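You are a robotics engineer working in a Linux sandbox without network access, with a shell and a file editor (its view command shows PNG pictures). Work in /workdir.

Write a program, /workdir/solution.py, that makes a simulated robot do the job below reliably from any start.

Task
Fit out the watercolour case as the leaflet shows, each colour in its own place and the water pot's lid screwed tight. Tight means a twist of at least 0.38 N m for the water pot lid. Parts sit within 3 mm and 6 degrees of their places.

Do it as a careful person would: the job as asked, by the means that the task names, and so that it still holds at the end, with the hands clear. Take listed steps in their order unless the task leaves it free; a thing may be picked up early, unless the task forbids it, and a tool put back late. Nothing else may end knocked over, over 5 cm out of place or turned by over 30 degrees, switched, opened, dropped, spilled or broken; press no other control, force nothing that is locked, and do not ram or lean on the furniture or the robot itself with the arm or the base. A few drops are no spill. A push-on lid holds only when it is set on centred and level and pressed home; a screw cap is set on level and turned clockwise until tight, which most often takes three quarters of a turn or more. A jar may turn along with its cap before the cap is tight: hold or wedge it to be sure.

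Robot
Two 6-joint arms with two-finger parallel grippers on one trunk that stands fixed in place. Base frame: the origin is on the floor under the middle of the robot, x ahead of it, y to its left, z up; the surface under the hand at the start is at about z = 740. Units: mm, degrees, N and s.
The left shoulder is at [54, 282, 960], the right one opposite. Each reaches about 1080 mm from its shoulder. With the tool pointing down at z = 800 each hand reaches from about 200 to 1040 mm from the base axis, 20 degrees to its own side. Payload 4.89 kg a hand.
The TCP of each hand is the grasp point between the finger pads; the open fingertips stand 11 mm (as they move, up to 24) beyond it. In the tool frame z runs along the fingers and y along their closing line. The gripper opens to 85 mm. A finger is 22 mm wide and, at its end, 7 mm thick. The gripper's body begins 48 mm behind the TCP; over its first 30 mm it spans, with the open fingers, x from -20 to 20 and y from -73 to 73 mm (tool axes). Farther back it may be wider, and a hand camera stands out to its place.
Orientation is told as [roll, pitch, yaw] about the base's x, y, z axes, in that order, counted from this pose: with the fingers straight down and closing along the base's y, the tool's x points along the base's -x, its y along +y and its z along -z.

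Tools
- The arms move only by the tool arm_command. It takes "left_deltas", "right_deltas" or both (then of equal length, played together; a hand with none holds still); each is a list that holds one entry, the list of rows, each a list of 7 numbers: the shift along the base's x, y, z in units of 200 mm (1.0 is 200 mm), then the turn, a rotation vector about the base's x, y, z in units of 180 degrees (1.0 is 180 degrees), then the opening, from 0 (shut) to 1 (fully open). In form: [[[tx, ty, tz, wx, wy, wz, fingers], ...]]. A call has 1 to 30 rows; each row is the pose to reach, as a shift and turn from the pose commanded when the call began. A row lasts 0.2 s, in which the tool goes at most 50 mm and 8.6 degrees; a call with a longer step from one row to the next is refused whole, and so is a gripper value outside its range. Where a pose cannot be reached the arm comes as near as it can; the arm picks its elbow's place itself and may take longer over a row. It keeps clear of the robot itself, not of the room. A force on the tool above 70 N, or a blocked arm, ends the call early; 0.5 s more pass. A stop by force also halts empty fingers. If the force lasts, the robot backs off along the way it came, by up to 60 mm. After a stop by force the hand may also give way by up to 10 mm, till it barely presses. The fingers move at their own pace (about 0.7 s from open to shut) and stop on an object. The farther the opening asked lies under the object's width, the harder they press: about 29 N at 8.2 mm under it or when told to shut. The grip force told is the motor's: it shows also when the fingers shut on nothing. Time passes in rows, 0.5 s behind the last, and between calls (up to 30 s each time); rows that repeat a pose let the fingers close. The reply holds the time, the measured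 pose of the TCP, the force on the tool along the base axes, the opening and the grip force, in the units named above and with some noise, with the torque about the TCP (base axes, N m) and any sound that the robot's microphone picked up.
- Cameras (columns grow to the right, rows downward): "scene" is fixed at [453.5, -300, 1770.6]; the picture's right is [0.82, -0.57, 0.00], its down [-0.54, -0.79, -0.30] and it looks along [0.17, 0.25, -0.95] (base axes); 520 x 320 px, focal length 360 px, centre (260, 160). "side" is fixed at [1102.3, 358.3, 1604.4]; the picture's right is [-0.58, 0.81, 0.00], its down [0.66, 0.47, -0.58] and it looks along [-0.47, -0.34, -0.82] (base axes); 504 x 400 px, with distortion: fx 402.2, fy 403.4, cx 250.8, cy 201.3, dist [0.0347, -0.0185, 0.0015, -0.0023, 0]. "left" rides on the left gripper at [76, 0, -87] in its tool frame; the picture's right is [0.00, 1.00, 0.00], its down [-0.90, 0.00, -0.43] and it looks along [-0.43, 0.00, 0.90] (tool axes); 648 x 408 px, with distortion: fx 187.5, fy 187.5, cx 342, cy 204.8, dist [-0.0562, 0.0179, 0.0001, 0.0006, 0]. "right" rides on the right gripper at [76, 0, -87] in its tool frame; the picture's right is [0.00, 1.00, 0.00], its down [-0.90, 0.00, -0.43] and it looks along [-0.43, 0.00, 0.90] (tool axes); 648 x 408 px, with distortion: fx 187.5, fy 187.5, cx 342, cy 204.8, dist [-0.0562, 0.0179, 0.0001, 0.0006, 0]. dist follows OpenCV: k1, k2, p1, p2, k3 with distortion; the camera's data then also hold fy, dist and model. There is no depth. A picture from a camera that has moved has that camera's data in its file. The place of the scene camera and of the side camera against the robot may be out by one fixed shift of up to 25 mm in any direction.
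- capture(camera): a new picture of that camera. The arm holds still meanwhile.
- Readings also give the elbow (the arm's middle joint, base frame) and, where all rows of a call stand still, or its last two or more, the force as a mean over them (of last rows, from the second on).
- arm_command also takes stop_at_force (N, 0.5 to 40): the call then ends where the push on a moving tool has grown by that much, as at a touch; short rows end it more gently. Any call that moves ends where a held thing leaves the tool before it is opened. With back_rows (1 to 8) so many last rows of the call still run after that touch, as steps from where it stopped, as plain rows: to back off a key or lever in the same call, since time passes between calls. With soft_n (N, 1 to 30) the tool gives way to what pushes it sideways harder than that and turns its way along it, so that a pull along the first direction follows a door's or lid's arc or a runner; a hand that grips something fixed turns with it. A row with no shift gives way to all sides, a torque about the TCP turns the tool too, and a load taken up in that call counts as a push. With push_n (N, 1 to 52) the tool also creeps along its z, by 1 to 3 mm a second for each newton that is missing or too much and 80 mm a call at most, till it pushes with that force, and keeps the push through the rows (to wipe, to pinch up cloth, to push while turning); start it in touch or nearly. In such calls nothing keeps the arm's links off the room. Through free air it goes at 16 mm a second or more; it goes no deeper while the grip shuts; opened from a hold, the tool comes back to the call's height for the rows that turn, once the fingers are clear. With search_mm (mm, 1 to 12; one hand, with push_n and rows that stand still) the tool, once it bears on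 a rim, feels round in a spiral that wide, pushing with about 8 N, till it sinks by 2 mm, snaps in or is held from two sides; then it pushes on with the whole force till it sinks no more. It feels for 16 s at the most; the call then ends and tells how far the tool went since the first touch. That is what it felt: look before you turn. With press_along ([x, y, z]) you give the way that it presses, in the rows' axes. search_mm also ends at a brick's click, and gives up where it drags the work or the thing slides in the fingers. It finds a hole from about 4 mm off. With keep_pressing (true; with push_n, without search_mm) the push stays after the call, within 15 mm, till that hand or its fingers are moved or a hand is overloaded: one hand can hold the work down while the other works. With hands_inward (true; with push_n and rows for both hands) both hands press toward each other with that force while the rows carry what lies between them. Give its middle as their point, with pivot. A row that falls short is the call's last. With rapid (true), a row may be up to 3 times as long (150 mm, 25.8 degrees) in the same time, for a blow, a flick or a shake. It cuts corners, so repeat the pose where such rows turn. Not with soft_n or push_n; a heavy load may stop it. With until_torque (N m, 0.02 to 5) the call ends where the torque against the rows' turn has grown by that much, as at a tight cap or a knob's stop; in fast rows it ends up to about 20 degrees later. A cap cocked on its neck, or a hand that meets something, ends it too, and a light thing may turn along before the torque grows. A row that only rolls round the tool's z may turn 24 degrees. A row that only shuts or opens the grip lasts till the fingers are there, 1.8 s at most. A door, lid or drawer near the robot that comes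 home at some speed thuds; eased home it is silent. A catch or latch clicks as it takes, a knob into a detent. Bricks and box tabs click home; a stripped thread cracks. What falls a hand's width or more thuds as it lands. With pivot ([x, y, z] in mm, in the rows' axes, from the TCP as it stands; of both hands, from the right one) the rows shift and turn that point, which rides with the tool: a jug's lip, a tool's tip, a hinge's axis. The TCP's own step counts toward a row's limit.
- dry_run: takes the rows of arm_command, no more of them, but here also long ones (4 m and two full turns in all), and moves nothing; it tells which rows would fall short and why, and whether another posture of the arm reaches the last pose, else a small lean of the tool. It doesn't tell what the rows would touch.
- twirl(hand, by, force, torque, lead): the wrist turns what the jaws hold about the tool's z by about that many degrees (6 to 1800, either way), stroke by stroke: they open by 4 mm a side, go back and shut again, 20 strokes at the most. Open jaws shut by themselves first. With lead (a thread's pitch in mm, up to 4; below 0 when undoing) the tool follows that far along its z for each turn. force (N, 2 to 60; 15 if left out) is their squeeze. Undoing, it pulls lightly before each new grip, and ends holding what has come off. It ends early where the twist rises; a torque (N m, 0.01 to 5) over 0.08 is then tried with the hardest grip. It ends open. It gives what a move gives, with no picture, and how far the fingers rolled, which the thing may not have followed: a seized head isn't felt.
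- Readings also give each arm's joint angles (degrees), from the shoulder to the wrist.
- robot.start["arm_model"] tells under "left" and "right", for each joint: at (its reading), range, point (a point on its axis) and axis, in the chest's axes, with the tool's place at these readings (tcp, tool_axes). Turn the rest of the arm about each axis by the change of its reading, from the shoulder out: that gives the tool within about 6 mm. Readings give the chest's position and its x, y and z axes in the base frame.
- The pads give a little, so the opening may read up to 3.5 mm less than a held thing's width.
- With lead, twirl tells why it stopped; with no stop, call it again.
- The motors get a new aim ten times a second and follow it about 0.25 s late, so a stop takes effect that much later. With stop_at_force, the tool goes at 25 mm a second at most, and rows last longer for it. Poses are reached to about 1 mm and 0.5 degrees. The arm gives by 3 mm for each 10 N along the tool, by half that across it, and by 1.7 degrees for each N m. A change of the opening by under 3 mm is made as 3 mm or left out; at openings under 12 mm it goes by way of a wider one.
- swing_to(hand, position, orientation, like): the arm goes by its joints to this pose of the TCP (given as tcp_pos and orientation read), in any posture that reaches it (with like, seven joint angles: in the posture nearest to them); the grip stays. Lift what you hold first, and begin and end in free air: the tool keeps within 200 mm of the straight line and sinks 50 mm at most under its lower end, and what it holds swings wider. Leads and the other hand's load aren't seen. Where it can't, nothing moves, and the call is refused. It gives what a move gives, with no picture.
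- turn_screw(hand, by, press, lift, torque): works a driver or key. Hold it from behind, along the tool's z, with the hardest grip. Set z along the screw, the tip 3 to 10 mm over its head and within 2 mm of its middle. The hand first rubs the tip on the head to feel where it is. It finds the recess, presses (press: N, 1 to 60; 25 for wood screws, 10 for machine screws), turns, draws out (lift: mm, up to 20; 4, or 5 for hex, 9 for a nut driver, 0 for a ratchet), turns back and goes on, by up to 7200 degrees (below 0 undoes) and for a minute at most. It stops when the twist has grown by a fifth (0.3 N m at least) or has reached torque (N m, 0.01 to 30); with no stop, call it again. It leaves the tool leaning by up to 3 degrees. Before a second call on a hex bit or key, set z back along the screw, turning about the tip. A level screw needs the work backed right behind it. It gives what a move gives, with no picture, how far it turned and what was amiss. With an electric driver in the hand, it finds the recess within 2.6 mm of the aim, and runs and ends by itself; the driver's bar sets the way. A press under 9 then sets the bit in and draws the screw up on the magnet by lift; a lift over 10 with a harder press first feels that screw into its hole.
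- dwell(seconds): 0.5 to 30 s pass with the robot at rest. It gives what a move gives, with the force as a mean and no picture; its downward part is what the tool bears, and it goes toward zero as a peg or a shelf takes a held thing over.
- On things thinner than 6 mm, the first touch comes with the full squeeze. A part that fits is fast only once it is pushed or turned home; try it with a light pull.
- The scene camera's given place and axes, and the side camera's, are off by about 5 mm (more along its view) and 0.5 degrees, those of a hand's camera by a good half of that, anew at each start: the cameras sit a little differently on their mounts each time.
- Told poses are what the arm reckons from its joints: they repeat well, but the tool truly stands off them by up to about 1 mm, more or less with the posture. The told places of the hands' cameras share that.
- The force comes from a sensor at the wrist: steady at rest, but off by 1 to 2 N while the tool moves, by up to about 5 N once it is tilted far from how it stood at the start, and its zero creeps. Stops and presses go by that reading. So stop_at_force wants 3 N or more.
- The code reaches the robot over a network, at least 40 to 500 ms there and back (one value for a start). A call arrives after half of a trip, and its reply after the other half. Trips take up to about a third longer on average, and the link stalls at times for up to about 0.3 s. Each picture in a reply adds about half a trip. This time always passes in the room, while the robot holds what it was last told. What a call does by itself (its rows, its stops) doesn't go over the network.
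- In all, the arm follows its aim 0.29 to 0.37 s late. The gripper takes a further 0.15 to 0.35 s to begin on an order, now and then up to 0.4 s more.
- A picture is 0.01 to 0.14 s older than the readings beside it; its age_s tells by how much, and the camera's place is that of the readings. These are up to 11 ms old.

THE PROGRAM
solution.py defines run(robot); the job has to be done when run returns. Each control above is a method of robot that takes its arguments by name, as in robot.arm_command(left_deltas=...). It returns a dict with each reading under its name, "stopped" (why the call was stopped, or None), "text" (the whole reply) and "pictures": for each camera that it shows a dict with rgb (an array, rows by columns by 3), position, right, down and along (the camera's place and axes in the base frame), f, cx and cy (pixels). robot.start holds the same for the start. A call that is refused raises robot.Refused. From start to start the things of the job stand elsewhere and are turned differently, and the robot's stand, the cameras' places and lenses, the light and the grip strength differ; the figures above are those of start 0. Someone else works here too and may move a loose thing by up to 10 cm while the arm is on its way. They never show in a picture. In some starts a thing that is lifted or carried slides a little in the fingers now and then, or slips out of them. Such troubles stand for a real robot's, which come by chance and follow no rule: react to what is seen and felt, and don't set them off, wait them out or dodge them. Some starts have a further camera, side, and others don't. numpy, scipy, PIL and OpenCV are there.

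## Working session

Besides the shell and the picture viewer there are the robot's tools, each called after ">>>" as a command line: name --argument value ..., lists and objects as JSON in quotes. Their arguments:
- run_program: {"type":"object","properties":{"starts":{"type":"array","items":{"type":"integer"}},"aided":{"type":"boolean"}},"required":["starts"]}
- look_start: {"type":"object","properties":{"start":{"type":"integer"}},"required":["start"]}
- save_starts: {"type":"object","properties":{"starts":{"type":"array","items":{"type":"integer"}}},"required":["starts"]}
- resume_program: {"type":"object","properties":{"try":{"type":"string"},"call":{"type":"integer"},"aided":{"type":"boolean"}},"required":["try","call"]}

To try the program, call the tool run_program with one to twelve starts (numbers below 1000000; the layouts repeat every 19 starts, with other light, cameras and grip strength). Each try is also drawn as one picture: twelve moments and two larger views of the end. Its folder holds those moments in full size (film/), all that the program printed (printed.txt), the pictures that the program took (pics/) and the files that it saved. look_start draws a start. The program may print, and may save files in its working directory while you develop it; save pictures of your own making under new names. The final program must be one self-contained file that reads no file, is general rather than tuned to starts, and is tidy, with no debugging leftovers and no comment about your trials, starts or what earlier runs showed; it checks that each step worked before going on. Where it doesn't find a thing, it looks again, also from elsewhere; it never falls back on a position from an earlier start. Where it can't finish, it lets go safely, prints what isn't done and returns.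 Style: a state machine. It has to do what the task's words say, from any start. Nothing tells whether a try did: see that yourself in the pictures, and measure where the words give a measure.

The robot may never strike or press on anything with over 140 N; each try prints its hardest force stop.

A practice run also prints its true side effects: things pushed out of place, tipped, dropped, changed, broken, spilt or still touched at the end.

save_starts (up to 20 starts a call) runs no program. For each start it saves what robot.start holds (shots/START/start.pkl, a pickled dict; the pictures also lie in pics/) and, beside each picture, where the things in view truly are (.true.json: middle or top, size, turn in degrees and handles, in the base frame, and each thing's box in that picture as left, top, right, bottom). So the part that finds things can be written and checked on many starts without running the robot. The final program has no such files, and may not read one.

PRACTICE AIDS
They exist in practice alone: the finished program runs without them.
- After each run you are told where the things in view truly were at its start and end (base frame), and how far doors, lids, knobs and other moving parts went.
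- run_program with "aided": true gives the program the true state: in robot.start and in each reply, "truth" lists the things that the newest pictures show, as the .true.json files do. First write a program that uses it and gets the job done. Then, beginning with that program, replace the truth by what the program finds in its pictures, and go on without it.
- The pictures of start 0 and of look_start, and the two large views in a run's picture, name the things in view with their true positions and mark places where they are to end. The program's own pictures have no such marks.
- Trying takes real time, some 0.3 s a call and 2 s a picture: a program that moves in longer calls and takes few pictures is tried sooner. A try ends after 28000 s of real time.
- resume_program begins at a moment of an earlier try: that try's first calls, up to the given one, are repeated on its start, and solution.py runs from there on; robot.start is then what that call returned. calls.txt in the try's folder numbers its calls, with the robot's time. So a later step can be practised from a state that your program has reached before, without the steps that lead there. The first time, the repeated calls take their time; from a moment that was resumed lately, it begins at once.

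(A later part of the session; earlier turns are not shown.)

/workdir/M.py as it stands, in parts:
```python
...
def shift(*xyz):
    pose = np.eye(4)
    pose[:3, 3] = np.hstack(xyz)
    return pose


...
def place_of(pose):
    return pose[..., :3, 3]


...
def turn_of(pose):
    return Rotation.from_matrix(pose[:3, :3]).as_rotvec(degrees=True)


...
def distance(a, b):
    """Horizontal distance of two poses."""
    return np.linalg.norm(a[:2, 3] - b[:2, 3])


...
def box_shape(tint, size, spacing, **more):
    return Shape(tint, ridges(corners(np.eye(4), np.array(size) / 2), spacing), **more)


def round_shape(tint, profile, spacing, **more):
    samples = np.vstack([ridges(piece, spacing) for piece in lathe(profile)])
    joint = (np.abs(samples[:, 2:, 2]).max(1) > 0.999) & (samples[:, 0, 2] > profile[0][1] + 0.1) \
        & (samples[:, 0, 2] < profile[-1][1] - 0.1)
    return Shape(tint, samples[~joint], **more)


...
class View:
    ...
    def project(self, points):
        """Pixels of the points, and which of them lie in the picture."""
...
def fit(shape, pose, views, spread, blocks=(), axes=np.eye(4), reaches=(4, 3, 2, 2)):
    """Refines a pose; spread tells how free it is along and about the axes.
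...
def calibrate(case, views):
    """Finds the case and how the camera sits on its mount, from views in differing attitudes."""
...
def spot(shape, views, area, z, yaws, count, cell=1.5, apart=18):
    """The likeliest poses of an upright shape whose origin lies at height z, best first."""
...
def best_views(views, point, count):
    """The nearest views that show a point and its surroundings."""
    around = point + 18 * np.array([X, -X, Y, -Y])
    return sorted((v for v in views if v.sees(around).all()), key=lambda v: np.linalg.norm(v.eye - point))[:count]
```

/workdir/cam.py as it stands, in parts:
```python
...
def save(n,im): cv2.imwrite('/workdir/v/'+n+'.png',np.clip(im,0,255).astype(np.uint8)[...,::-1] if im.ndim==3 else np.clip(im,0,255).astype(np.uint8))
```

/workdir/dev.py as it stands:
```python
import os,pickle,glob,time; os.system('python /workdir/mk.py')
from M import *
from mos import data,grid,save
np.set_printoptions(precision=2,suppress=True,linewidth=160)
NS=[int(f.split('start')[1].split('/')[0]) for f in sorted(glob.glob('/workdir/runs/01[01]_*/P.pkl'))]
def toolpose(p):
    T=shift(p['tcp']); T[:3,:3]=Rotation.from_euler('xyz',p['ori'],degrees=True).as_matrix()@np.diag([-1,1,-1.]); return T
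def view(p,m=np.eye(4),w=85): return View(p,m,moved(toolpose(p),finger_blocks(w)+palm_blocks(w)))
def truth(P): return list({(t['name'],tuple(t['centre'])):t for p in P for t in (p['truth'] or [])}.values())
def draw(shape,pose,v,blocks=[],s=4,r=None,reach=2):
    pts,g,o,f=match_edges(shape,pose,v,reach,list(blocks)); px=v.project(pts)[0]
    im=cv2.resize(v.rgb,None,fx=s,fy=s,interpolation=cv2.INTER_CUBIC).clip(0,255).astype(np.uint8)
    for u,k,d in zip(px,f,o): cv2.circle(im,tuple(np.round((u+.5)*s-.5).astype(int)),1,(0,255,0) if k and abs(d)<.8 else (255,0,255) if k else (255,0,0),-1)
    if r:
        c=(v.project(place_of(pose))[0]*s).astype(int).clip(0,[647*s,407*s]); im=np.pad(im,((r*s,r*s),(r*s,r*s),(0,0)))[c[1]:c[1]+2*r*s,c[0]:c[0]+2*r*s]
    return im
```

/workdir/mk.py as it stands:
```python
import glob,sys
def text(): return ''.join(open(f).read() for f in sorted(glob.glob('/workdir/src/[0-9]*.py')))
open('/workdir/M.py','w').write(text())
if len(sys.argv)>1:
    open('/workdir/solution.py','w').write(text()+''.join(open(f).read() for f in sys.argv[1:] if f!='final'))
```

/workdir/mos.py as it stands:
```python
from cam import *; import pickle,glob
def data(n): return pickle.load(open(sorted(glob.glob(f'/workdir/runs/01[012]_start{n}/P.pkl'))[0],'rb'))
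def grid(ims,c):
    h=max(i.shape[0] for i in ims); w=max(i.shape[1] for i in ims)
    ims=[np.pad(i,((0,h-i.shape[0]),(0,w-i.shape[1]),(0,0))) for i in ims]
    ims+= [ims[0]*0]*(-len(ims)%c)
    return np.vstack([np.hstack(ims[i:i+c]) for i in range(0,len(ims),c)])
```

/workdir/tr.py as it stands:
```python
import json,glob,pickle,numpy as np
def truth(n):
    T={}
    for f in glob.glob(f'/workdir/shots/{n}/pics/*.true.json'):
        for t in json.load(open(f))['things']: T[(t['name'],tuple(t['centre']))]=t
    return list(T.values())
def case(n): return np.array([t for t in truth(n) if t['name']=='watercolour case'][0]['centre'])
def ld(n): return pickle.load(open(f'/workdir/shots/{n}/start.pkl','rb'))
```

View /workdir/start0/pics/000_scene.png

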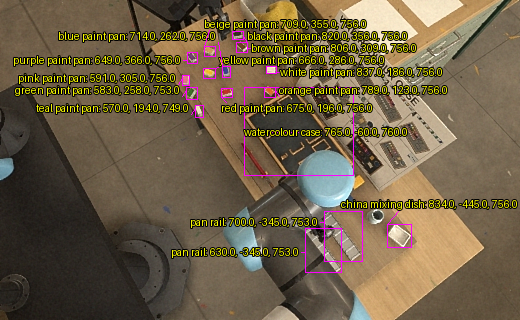

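```bash
cd /workdir && cat > s1.py <<'E'
from dev import *
ims=[]
for n in NS[:6]:
    P=data(n)['P']; S=[p for p in P if p['hand']=='right' and p['tag']=='survey']
    ims.append(S[4]['rgb'][:260]); 
save('a',grid(ims,2))
print(NS)
E
python s1.py; python - <<'E'
import sys; sys.path.insert(0,'/workdir')
from tr import *
for n in range(19):
    c=case(n); T=truth(n)
    print(n,c[:2].astype(int),'|',' '.join('%s(%d,%d,%d,y%d,t%d)'%(t['name'].split()[-1],t['centre'][0]-c[0],t['centre'][1]-c[1],t['centre'][2],t['yaw'],t['tilt']) for t in T if 'rail' in t['name'] or 'dish' in t['name']),'|',' '.join('%s:%d'%(t['name'].split()[0],t['tilt']) for t in T if 'paint' in t['name'] and t['tilt']>3), len([t for t in T if 'paint' in t['name']]))
E
```

```text
[1, 14, 17, 3, 19, 21, 23, 24, 25, 26, 27, 28, 29, 32, 33, 36]
0 [765 -60] | rail(-135,-285,753,y-90,t0) rail(-65,-285,753,y-90,t0) dish(69,-385,756,y-73,t0) | teal:90 green:27 12
1 [ 715 -160] | rail(-135,-285,753,y-90,t0) rail(-65,-285,753,y-90,t0) dish(-41,-428,756,y-16,t0) | orange:90 teal:180 12
2 [715 -10] | rail(-128,-350,753,y-83,t0) rail(-65,-285,753,y-90,t0) dish(70,-423,756,y174,t0) | red:56 green:26 12
3 [715  40] | rail(54,-358,753,y-5,t0) rail(-65,-285,753,y-90,t0) dish(19,-434,756,y128,t15) | beige:56 brown:25 12
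4 [815 -10] | rail(-146,-354,753,y-111,t0) rail(-65,-285,753,y-90,t0) dish(76,-412,756,y9,t0) | red:90 12
5 [715 -10] | rail(-135,-285,753,y-90,t0) rail(-65,-285,753,y-90,t0) dish(-46,-424,756,y24,t0) | white:90 teal:23 green:26 black:90 12
6 [815  40] | rail(-135,-285,753,y-90,t0) rail(-55,-390,753,y69,t0) dish(46,-412,756,y-63,t0) | orange:90 red:24 purple:23 12
7 [665 -10] | rail(-135,-285,753,y-90,t0) rail(-65,-285,753,y-90,t0) dish(8,-399,756,y-30,t0) | purple:33 teal:30 12
8 [815  40] | rail(-126,-336,753,y-96,t0) rail(-65,-285,753,y-90,t0) dish(16,-391,756,y100,t0) | teal:30 12
9 [ 715 -160] | rail(-135,-285,753,y-90,t0) rail(-65,-285,753,y-90,t0) dish(67,-263,756,y121,t0) | pink:90 black:90 12
10 [665  40] | rail(-166,-334,753,y-101,t0) rail(-59,-389,753,y75,t0) dish(63,-417,756,y-120,t0) |  12
11 [715  40] | rail(-137,-354,753,y80,t0) rail(-65,-285,753,y-90,t0) dish(37,-400,756,y-94,t0) | orange:21 12
12 [665 -60] | rail(-135,-285,753,y-90,t0) rail(-66,-262,753,y103,t0) dish(-3,-411,756,y-177,t0) | pink:19 purple:23 12
13 [ 815 -160] | rail(-100,-421,753,y13,t0) rail(-109,-287,753,y82,t0) dish(59,-357,756,y-177,t0) |  12
14 [815 -10] | rail(-136,-344,753,y-94,t0) rail(-65,-285,753,y-90,t0) dish(79,-389,756,y-1,t0) | red:180 black:21 12
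15 [665 -60] | rail(-135,-285,753,y-90,t0) rail(-65,-285,753,y-90,t0) dish(66,-365,756,y127,t0) | yellow:27 12
16 [ 815 -110] | rail(-135,-285,753,y-90,t0) rail(-65,-285,753,y-90,t0) dish(67,-360,756,y65,t0) | blue:22 12
17 [715 -10] | rail(-135,-285,753,y-90,t0) rail(-65,-285,753,y-90,t0) dish(59,-429,756,y-26,t0) |  12
18 [715  40] | rail(-135,-285,753,y-90,t0) rail(-65,-285,753,y-90,t0) dish(41,-321,756,y-166,t0) |  12
```

View /workdir/v/a.png

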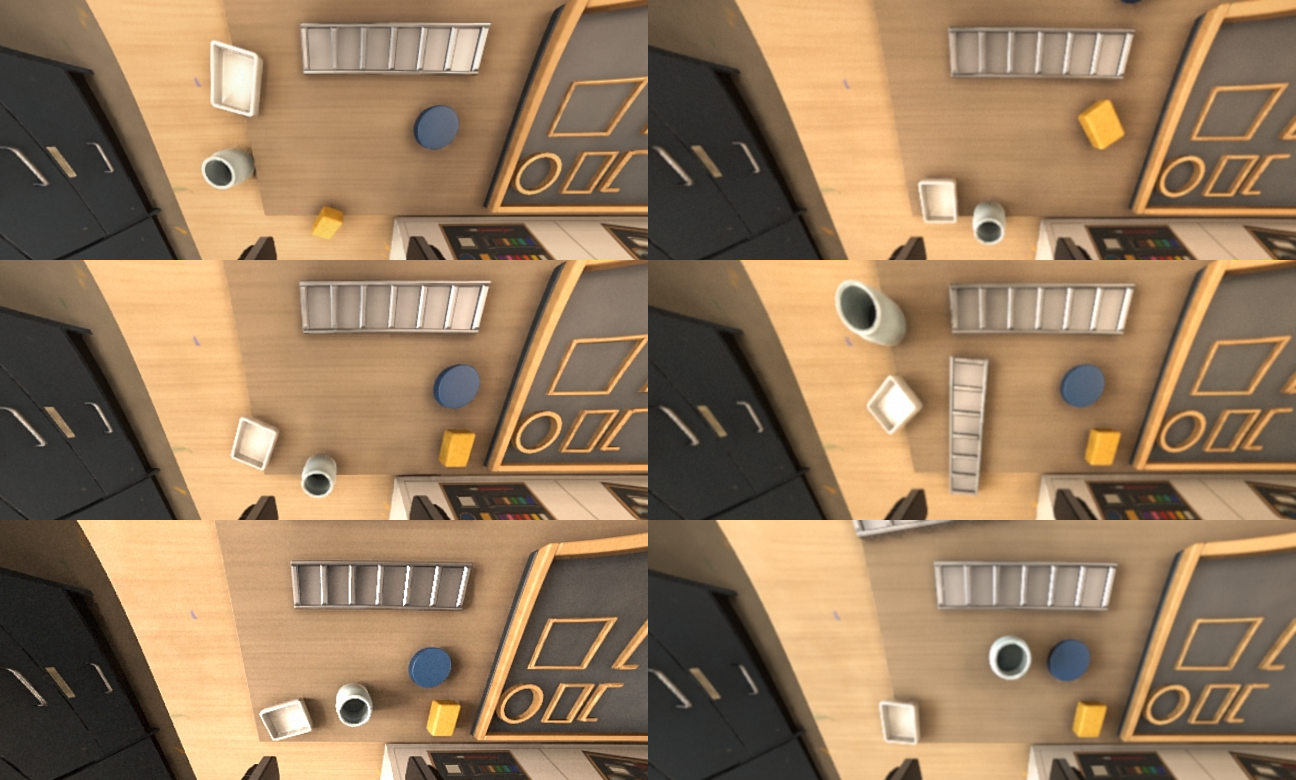

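```bash
cd /workdir && cat > s1.py <<'E'
from dev import *
P=pickle.load(open('runs/003_start0/P.pkl','rb'))
for i,p in enumerate(P): print(i,p.get('hand'),p.get('tag'),np.round(p['position']),p['ori'])
save('a',grid([cv2.resize(p['rgb'],None,fx=.5,fy=.5,interpolation=cv2.INTER_AREA) for p in P],4))
P=pickle.load(open('runs/002_start0/P.pkl','rb')) if os.path.exists('runs/002_start0/P.pkl') else []
for i,p in enumerate(P): print(i,p.get('hand'),p.get('tag'),np.round(p['position']),p.get('ori'))
E
python s1.py; ls runs runs/002*
```

```text
0 right case [ 690. -160.  905.] [0.0, 0.0, 0.0]
1 right case [690. -60. 905.] [0.0, 0.0, 0.0]
2 right case [690.  40. 905.] [0.0, 0.0, 0.0]
3 right case [765.  40. 904.] [0.0, 0.0, 0.0]
4 right case [765. -61. 905.] [0.0, 0.0, 0.0]
5 right case [ 765. -161.  905.] [0.0, 0.0, 0.0]
6 right case [ 765. -160. 1000.] [0.0, 0.0, 0.0]
7 right case [ 801. -161.  905.] [0.1, 0.1, 59.9]
8 right case [ 801. -161.  905.] [0.0, -0.1, 89.9]
9 right case [ 765. -101.  999.] [-0.1, -0.2, 0.2]
10 right case [800. -20. 905.] [0.0, 0.1, -59.8]
11 right case [800. -20. 905.] [0.1, 0.1, -90.1]
12 right case [ 700. -100.  950.] [-0.1, -25.0, -0.1]
13 right case [ 760. -100.  950.] [0.1, 20.1, -0.1]
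14 right brush [ 621. -100.  900.] [0.0, 0.2, -0.2]
15 right brush [621. -30. 900.] [-0.1, 0.3, -0.1]
16 right brush [560. -60. 880.] [-0.2, -20.1, 0.0]
17 right rail [ 660. -320.  890.] [0.1, -0.2, 0.1]
18 right rail [ 700. -380.  889.] [0.1, -0.2, 0.1]
19 right lid [ 760. -270.  920.] [0.0, -0.2, 0.1]
20 right pot [ 800. -371.  919.] [0.1, -0.2, 0.1]
21 right pot [ 800. -439.  920.] [0.0, -0.2, 0.1]
22 right pot [ 701. -401.  880.] [0.0, -34.8, 0.0]
23 right pot [ 681. -270.  869.] [-0.1, -34.8, 0.0]
24 left pan [580. 200. 895.] [0.0, 0.1, 0.1]
25 left pan [580. 280. 895.] [-0.1, 0.0, 0.1]
26 left pan [670. 330. 895.] [-0.1, 0.1, 0.1]
27 left pan [670. 230. 895.] [0.0, 0.1, 0.1]
28 left pan [770. 179. 895.] [0.0, 0.1, 0.1]
29 left pan [770. 300. 895.] [-0.1, 0.1, 0.1]
30 left pan [480. 200. 880.] [0.0, -19.9, 0.1]
31 left pan [ 650.  250. 1000.] [0.1, 0.0, 0.0]
runs:
002_start0
003_start0
004_start0
005_start0
006_start0
007_start0
008_start0
009_start0
010_start1
010_start14
010_start17
010_start3
011_start19
011_start21
011_start23
011_start24
011_start25
011_start26
011_start27
011_start28
011_start29
011_start32
011_start33
011_start36

runs/002_start0:
P.pkl
calls.txt
film
film.png
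pics
printed.txt
solution.pyTraceback (most recent call last):
  File "/workdir/s1.py", line 6, in <module>
    for i,p in enumerate(P): print(i,p.get('hand'),p.get('tag'),np.round(p['position']),p.get('ori'))
                                                                         ~^^^^^^^^^^^^
KeyError: 'position'
```

View /workdir/v/a.png

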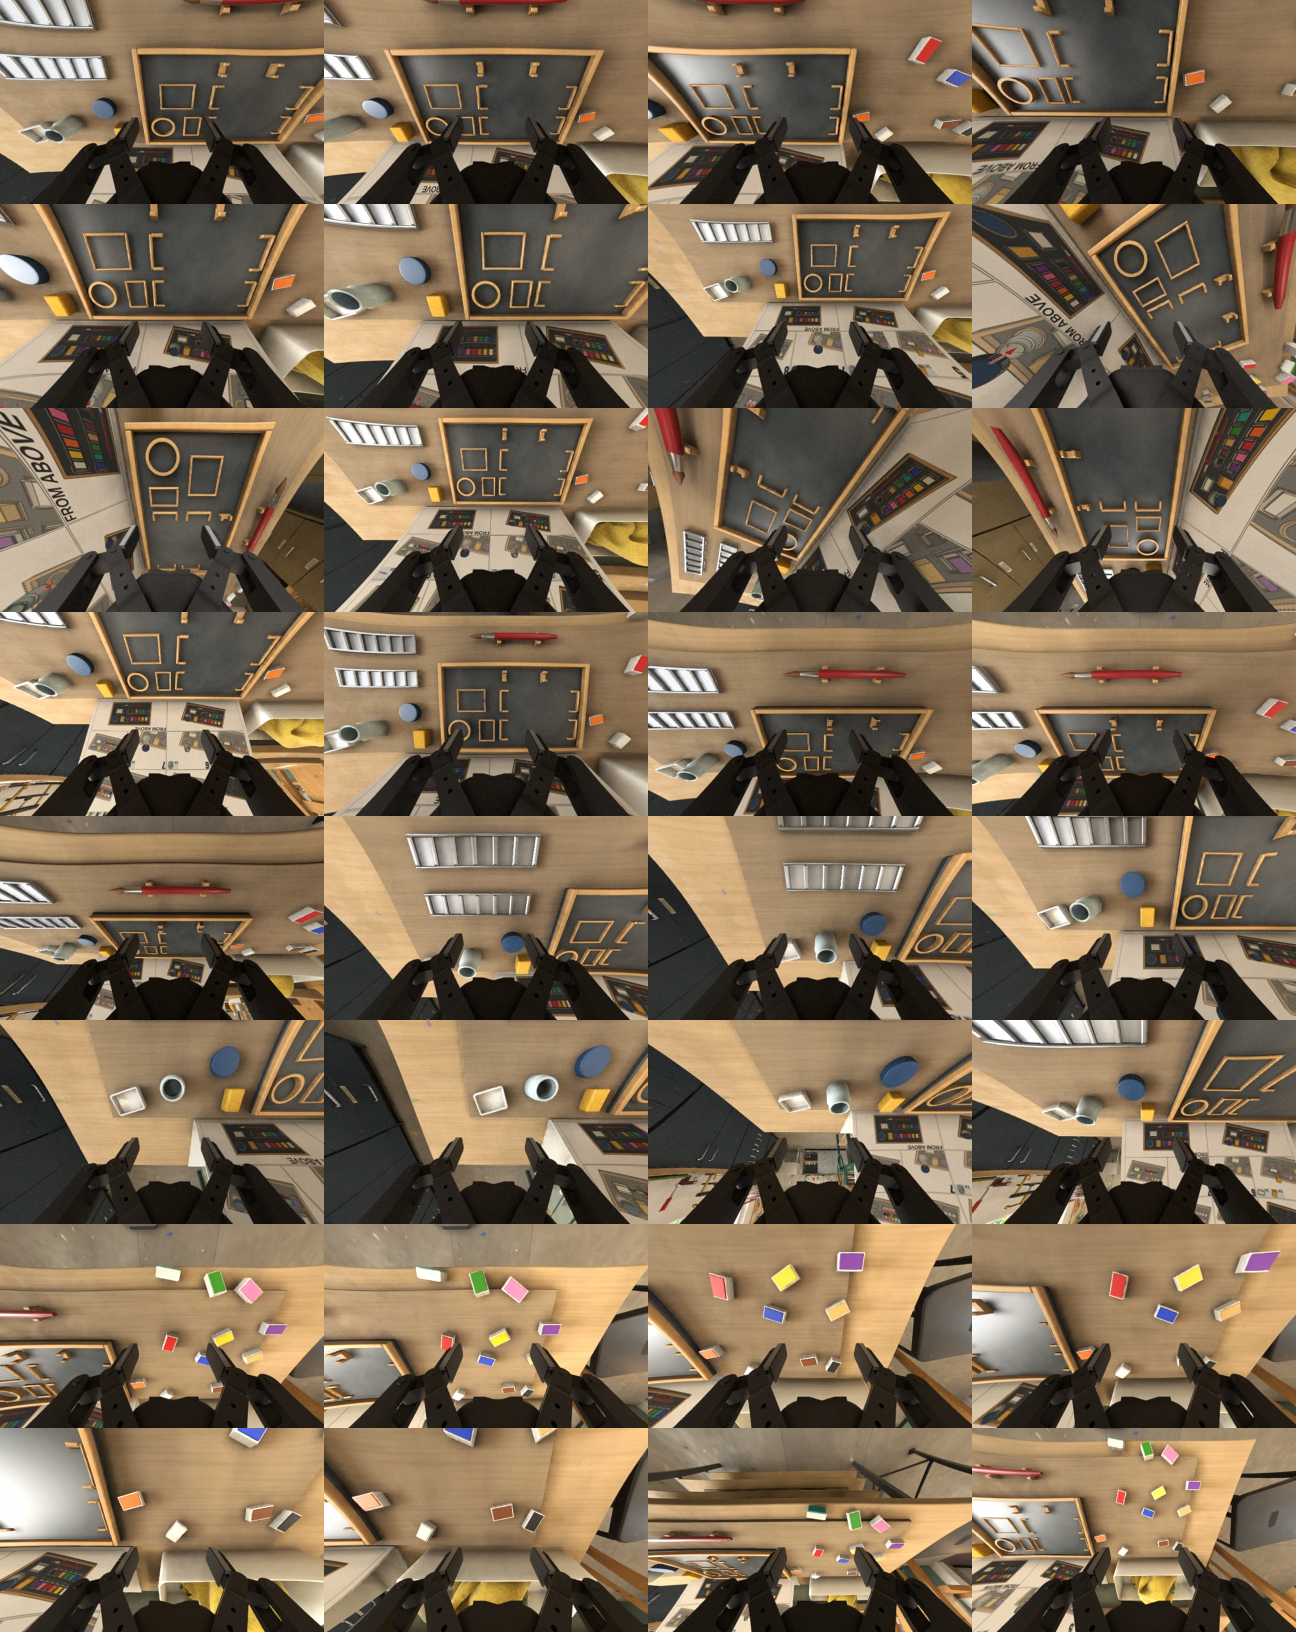

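```bash
cd /workdir && cat > s1.py <<'E'
from dev import *
P=pickle.load(open('runs/003_start0/P.pkl','rb'))
V=[view(p) for p in P[:14]]
case,m,sh=calibrate(shift(765,-60,749),V); print(case,place_of(m),turn_of(m),sh)
pickle.dump((case,m),open('cal0.pkl','wb'))
def rect(v,O,a,b,w,h,s):
    u,t=np.meshgrid(np.arange(0,w,1/s),np.arange(0,h,1/s)); pts=O+u[...,None]*a+t[...,None]*b
    return cv2.remap(v.rgb,v.project(pts)[0].astype(np.float32),None,cv2.INTER_CUBIC).clip(0,255).astype(np.uint8)
up=np.array([np.sin(np.radians(20)),0,np.cos(np.radians(20))])
O=np.array([765+118.5,-60,750])+up*125
ims=[rect(V[i],O+Y*(-50),-Y,-up,220,130,5) for i in (8,7)]
ims=[(255*(i/255.)**.7).astype(np.uint8) for i in ims]
b=[rect(view(P[i],m),np.array([765-143.5+20,-60+110,764]),-Y,-X,220,40,5) for i in (14,15)]
save('a',np.vstack(ims[:1]+b))
E
python s1.py
```

```text
[[  1.    -0.    -0.   765.46]
 [  0.     1.    -0.   -60.36]
 [  0.     0.     1.   749.07]
 [  0.     0.     0.     1.  ]] [ 1.37 -1.01 -5.75] [-0.07  0.03 -0.07] 0.7351901774405925
```

View /workdir/v/a.png

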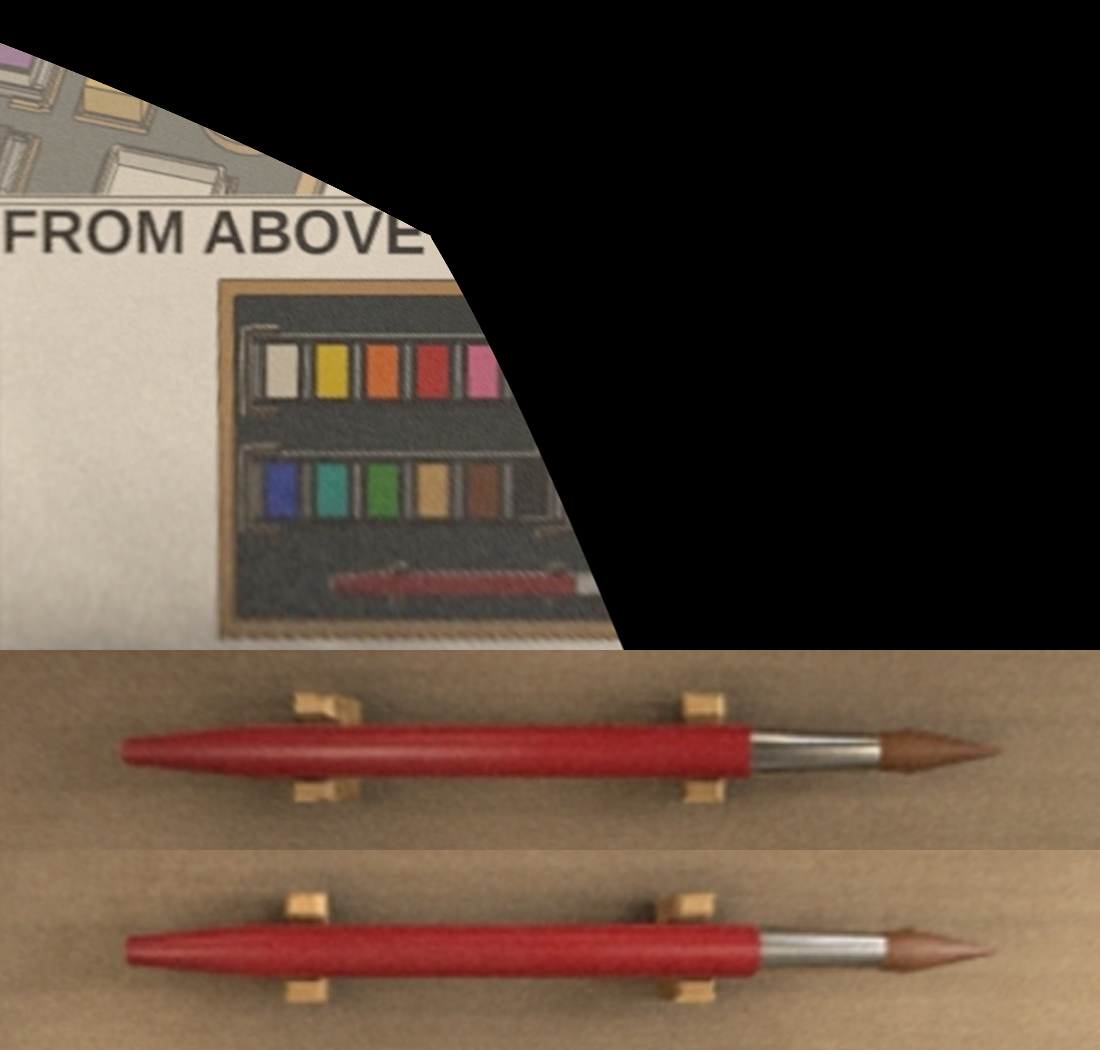

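```bash
cd /workdir
cat > s2.py <<'E'
from dev import *
cal=pickle.load(open('cal.pkl','rb'))
def centred(profile):
    h=profile[-1][1]/2; return [(r,z-h) for r,z in profile]
SH=dict(
 rail=(box_shape('cool',(161,37,8),5),8,np.arange(0,180,4)),
 dish=(box_shape('white',(52,40,15),4),15,np.arange(0,180,10)),
 sponge=(box_shape('yellow',(40,26,20),4),20,np.arange(0,180,10)),
 lid=(round_shape('cool',centred([(20.3,0),(20.3,13)]),4),13,[0]),
 pot=(round_shape('cool',centred([(19.3,0),(19.3,27),(16.8,32),(16.8,42)]),4),42,[0]))
ims=[]
for n in NS:
    P=data(n)['P']; case,m=cal[n,'right']; T=truth(P); c=place_of(case)
    V=[view(p,m) for p in P if p['hand']=='right' and p['tag'] in('survey','cal')]
    out='%d'%n
    for name,(shape,h,yaws) in SH.items():
        t0=time.time()
        S=spot(shape,V,(c[0]-225,c[0]+135,c[1]-560,c[1]-150),c[2]-3+h/2,yaws,6,cell=2)
        R=[]
        for i,(p,s) in enumerate(S):
            W=best_views(V,place_of(p),4)
            if len(W)<2: continue
            q,sh=fit(shape,p,W,[4,4,4,.02,.02,6],reaches=(6,4,3,2,2)); R.append((sh,i,s,q,W))
        R.sort(key=lambda r:-r[0]); U=[]
        for r in R:
            if all(distance(r[3],u[3])>15 for u in U): U.append(r)
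        k=2 if name=='rail' else 1
        out+=' | '+name+' '+' '.join('%.2f#%d z%.1f'%(u[0],u[1],u[3][2,3]-h/2-c[2]) for u in U[:k])+' (%.2f)'%(U[k][0] if len(U)>k else 0)
        if n in NS[:6]: ims.append(draw(shape,U[0][3],U[0][4][0],r=30,s=4))
    print(out)
save('a',grid(ims,5))
E
python s2.py
```

```text
1 | rail 0.75#1 z-1.7 0.56#0 z-1.7 (0.55) | dish 0.57#0 z-1.2 (0.43) | sponge 0.29#3 z8.9 (0.22) | lid 0.69#0 z-0.7 (0.48) | pot 0.59#0 z-9.5 (0.27)
14 | rail 0.74#0 z-1.7 0.61#1 z-0.6 (0.54) | dish 0.50#2 z-7.0 (0.48) | sponge 0.53#0 z0.3 (0.16) | lid 0.70#0 z-0.8 (0.50) | pot 0.55#4 z0.4 (0.36)
17 | rail 0.81#0 z-1.7 0.65#3 z-3.9 (0.60) | dish 0.54#0 z-0.6 (0.44) | sponge 0.51#0 z-0.9 (0.22) | lid 0.74#0 z-0.2 (0.53) | pot 0.31#2 z-6.1 (0.31)
3 | rail 0.66#1 z-0.2 0.60#0 z-1.2 (0.51) | dish 0.45#1 z-9.4 (0.38) | sponge 0.49#0 z0.5 (0.17) | lid 0.73#0 z-0.4 (0.49) | pot 0.65#0 z0.3 (0.26)
19 | rail 0.68#1 z-1.6 0.55#4 z-6.0 (0.54) | dish 0.57#0 z-1.3 (0.44) | sponge 0.57#0 z-2.8 (0.23) | lid 0.68#0 z-0.1 (0.45) | pot 0.68#0 z0.2 (0.30)
21 | rail 0.68#0 z-0.7 0.61#1 z-0.2 (0.55) | dish 0.59#0 z-0.6 (0.44) | sponge 0.43#0 z-0.8 (0.18) | lid 0.64#0 z-0.4 (0.42) | pot 0.58#0 z0.6 (0.25)
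23 | rail 0.84#0 z-1.7 0.67#2 z-1.7 (0.66) | dish 0.62#0 z-0.5 (0.43) | sponge 0.55#0 z-0.3 (0.18) | lid 0.71#0 z-0.7 (0.41) | pot 0.38#0 z-5.9 (0.23)
24 | rail 0.89#0 z-0.7 0.66#3 z-0.2 (0.64) | dish 0.68#0 z-0.3 (0.44) | sponge 0.51#0 z0.7 (0.19) | lid 0.70#0 z-0.3 (0.40) | pot 0.63#0 z0.5 (0.24)
25 | rail 0.89#0 z-1.6 0.69#2 z-3.5 (0.68) | dish 0.62#0 z-0.6 (0.52) | sponge 0.67#0 z-0.4 (0.08) | lid 0.50#0 z5.0 (0.36) | pot 0.65#0 z-0.2 (0.29)
26 | rail 0.91#0 z-1.4 0.71#2 z-3.3 (0.69) | dish 0.55#0 z-1.3 (0.48) | sponge 0.57#0 z-1.4 (0.18) | lid 0.48#0 z3.5 (0.36) | pot 0.69#0 z0.1 (0.28)
27 | rail 0.87#0 z-0.5 0.68#3 z1.5 (0.66) | dish 0.58#0 z-0.2 (0.45) | sponge 0.17#4 z-6.4 (0.16) | lid 0.45#0 z3.4 (0.45) | pot 0.69#0 z1.1 (0.28)
28 | rail 0.67#0 z-1.2 0.57#1 z-0.9 (0.44) | dish 0.61#0 z0.0 (0.39) | sponge 0.45#0 z0.4 (0.15) | lid 0.60#0 z0.2 (0.38) | pot 0.58#0 z-0.7 (0.27)
29 | rail 0.77#0 z-1.4 0.63#1 z-1.3 (0.62) | dish 0.60#0 z-0.9 (0.44) | sponge 0.44#0 z0.1 (0.17) | lid 0.69#0 z0.2 (0.43) | pot 0.62#1 z0.5 (0.41)
32 | rail 0.82#1 z-1.4 0.63#4 z-1.0 (0.62) | dish 0.53#0 z-0.4 (0.39) | sponge 0.25#0 z4.3 (0.18) | lid 0.68#0 z0.2 (0.48) | pot 0.58#0 z0.3 (0.20)
33 | rail 0.86#0 z-1.3 0.65#3 z-0.1 (0.63) | dish 0.54#1 z-6.8 (0.52) | sponge 0.62#0 z-0.3 (0.30) | lid 0.77#0 z-0.7 (0.46) | pot 0.66#1 z0.3 (0.30)
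36 | rail 0.82#1 z-1.3 0.73#0 z-1.1 (0.61) | dish 0.57#0 z-1.5 (0.51) | sponge 0.50#0 z-1.4 (0.16) | lid 0.73#0 z-1.0 (0.30) | pot 0.28#5 z-8.5 (0.26)
```

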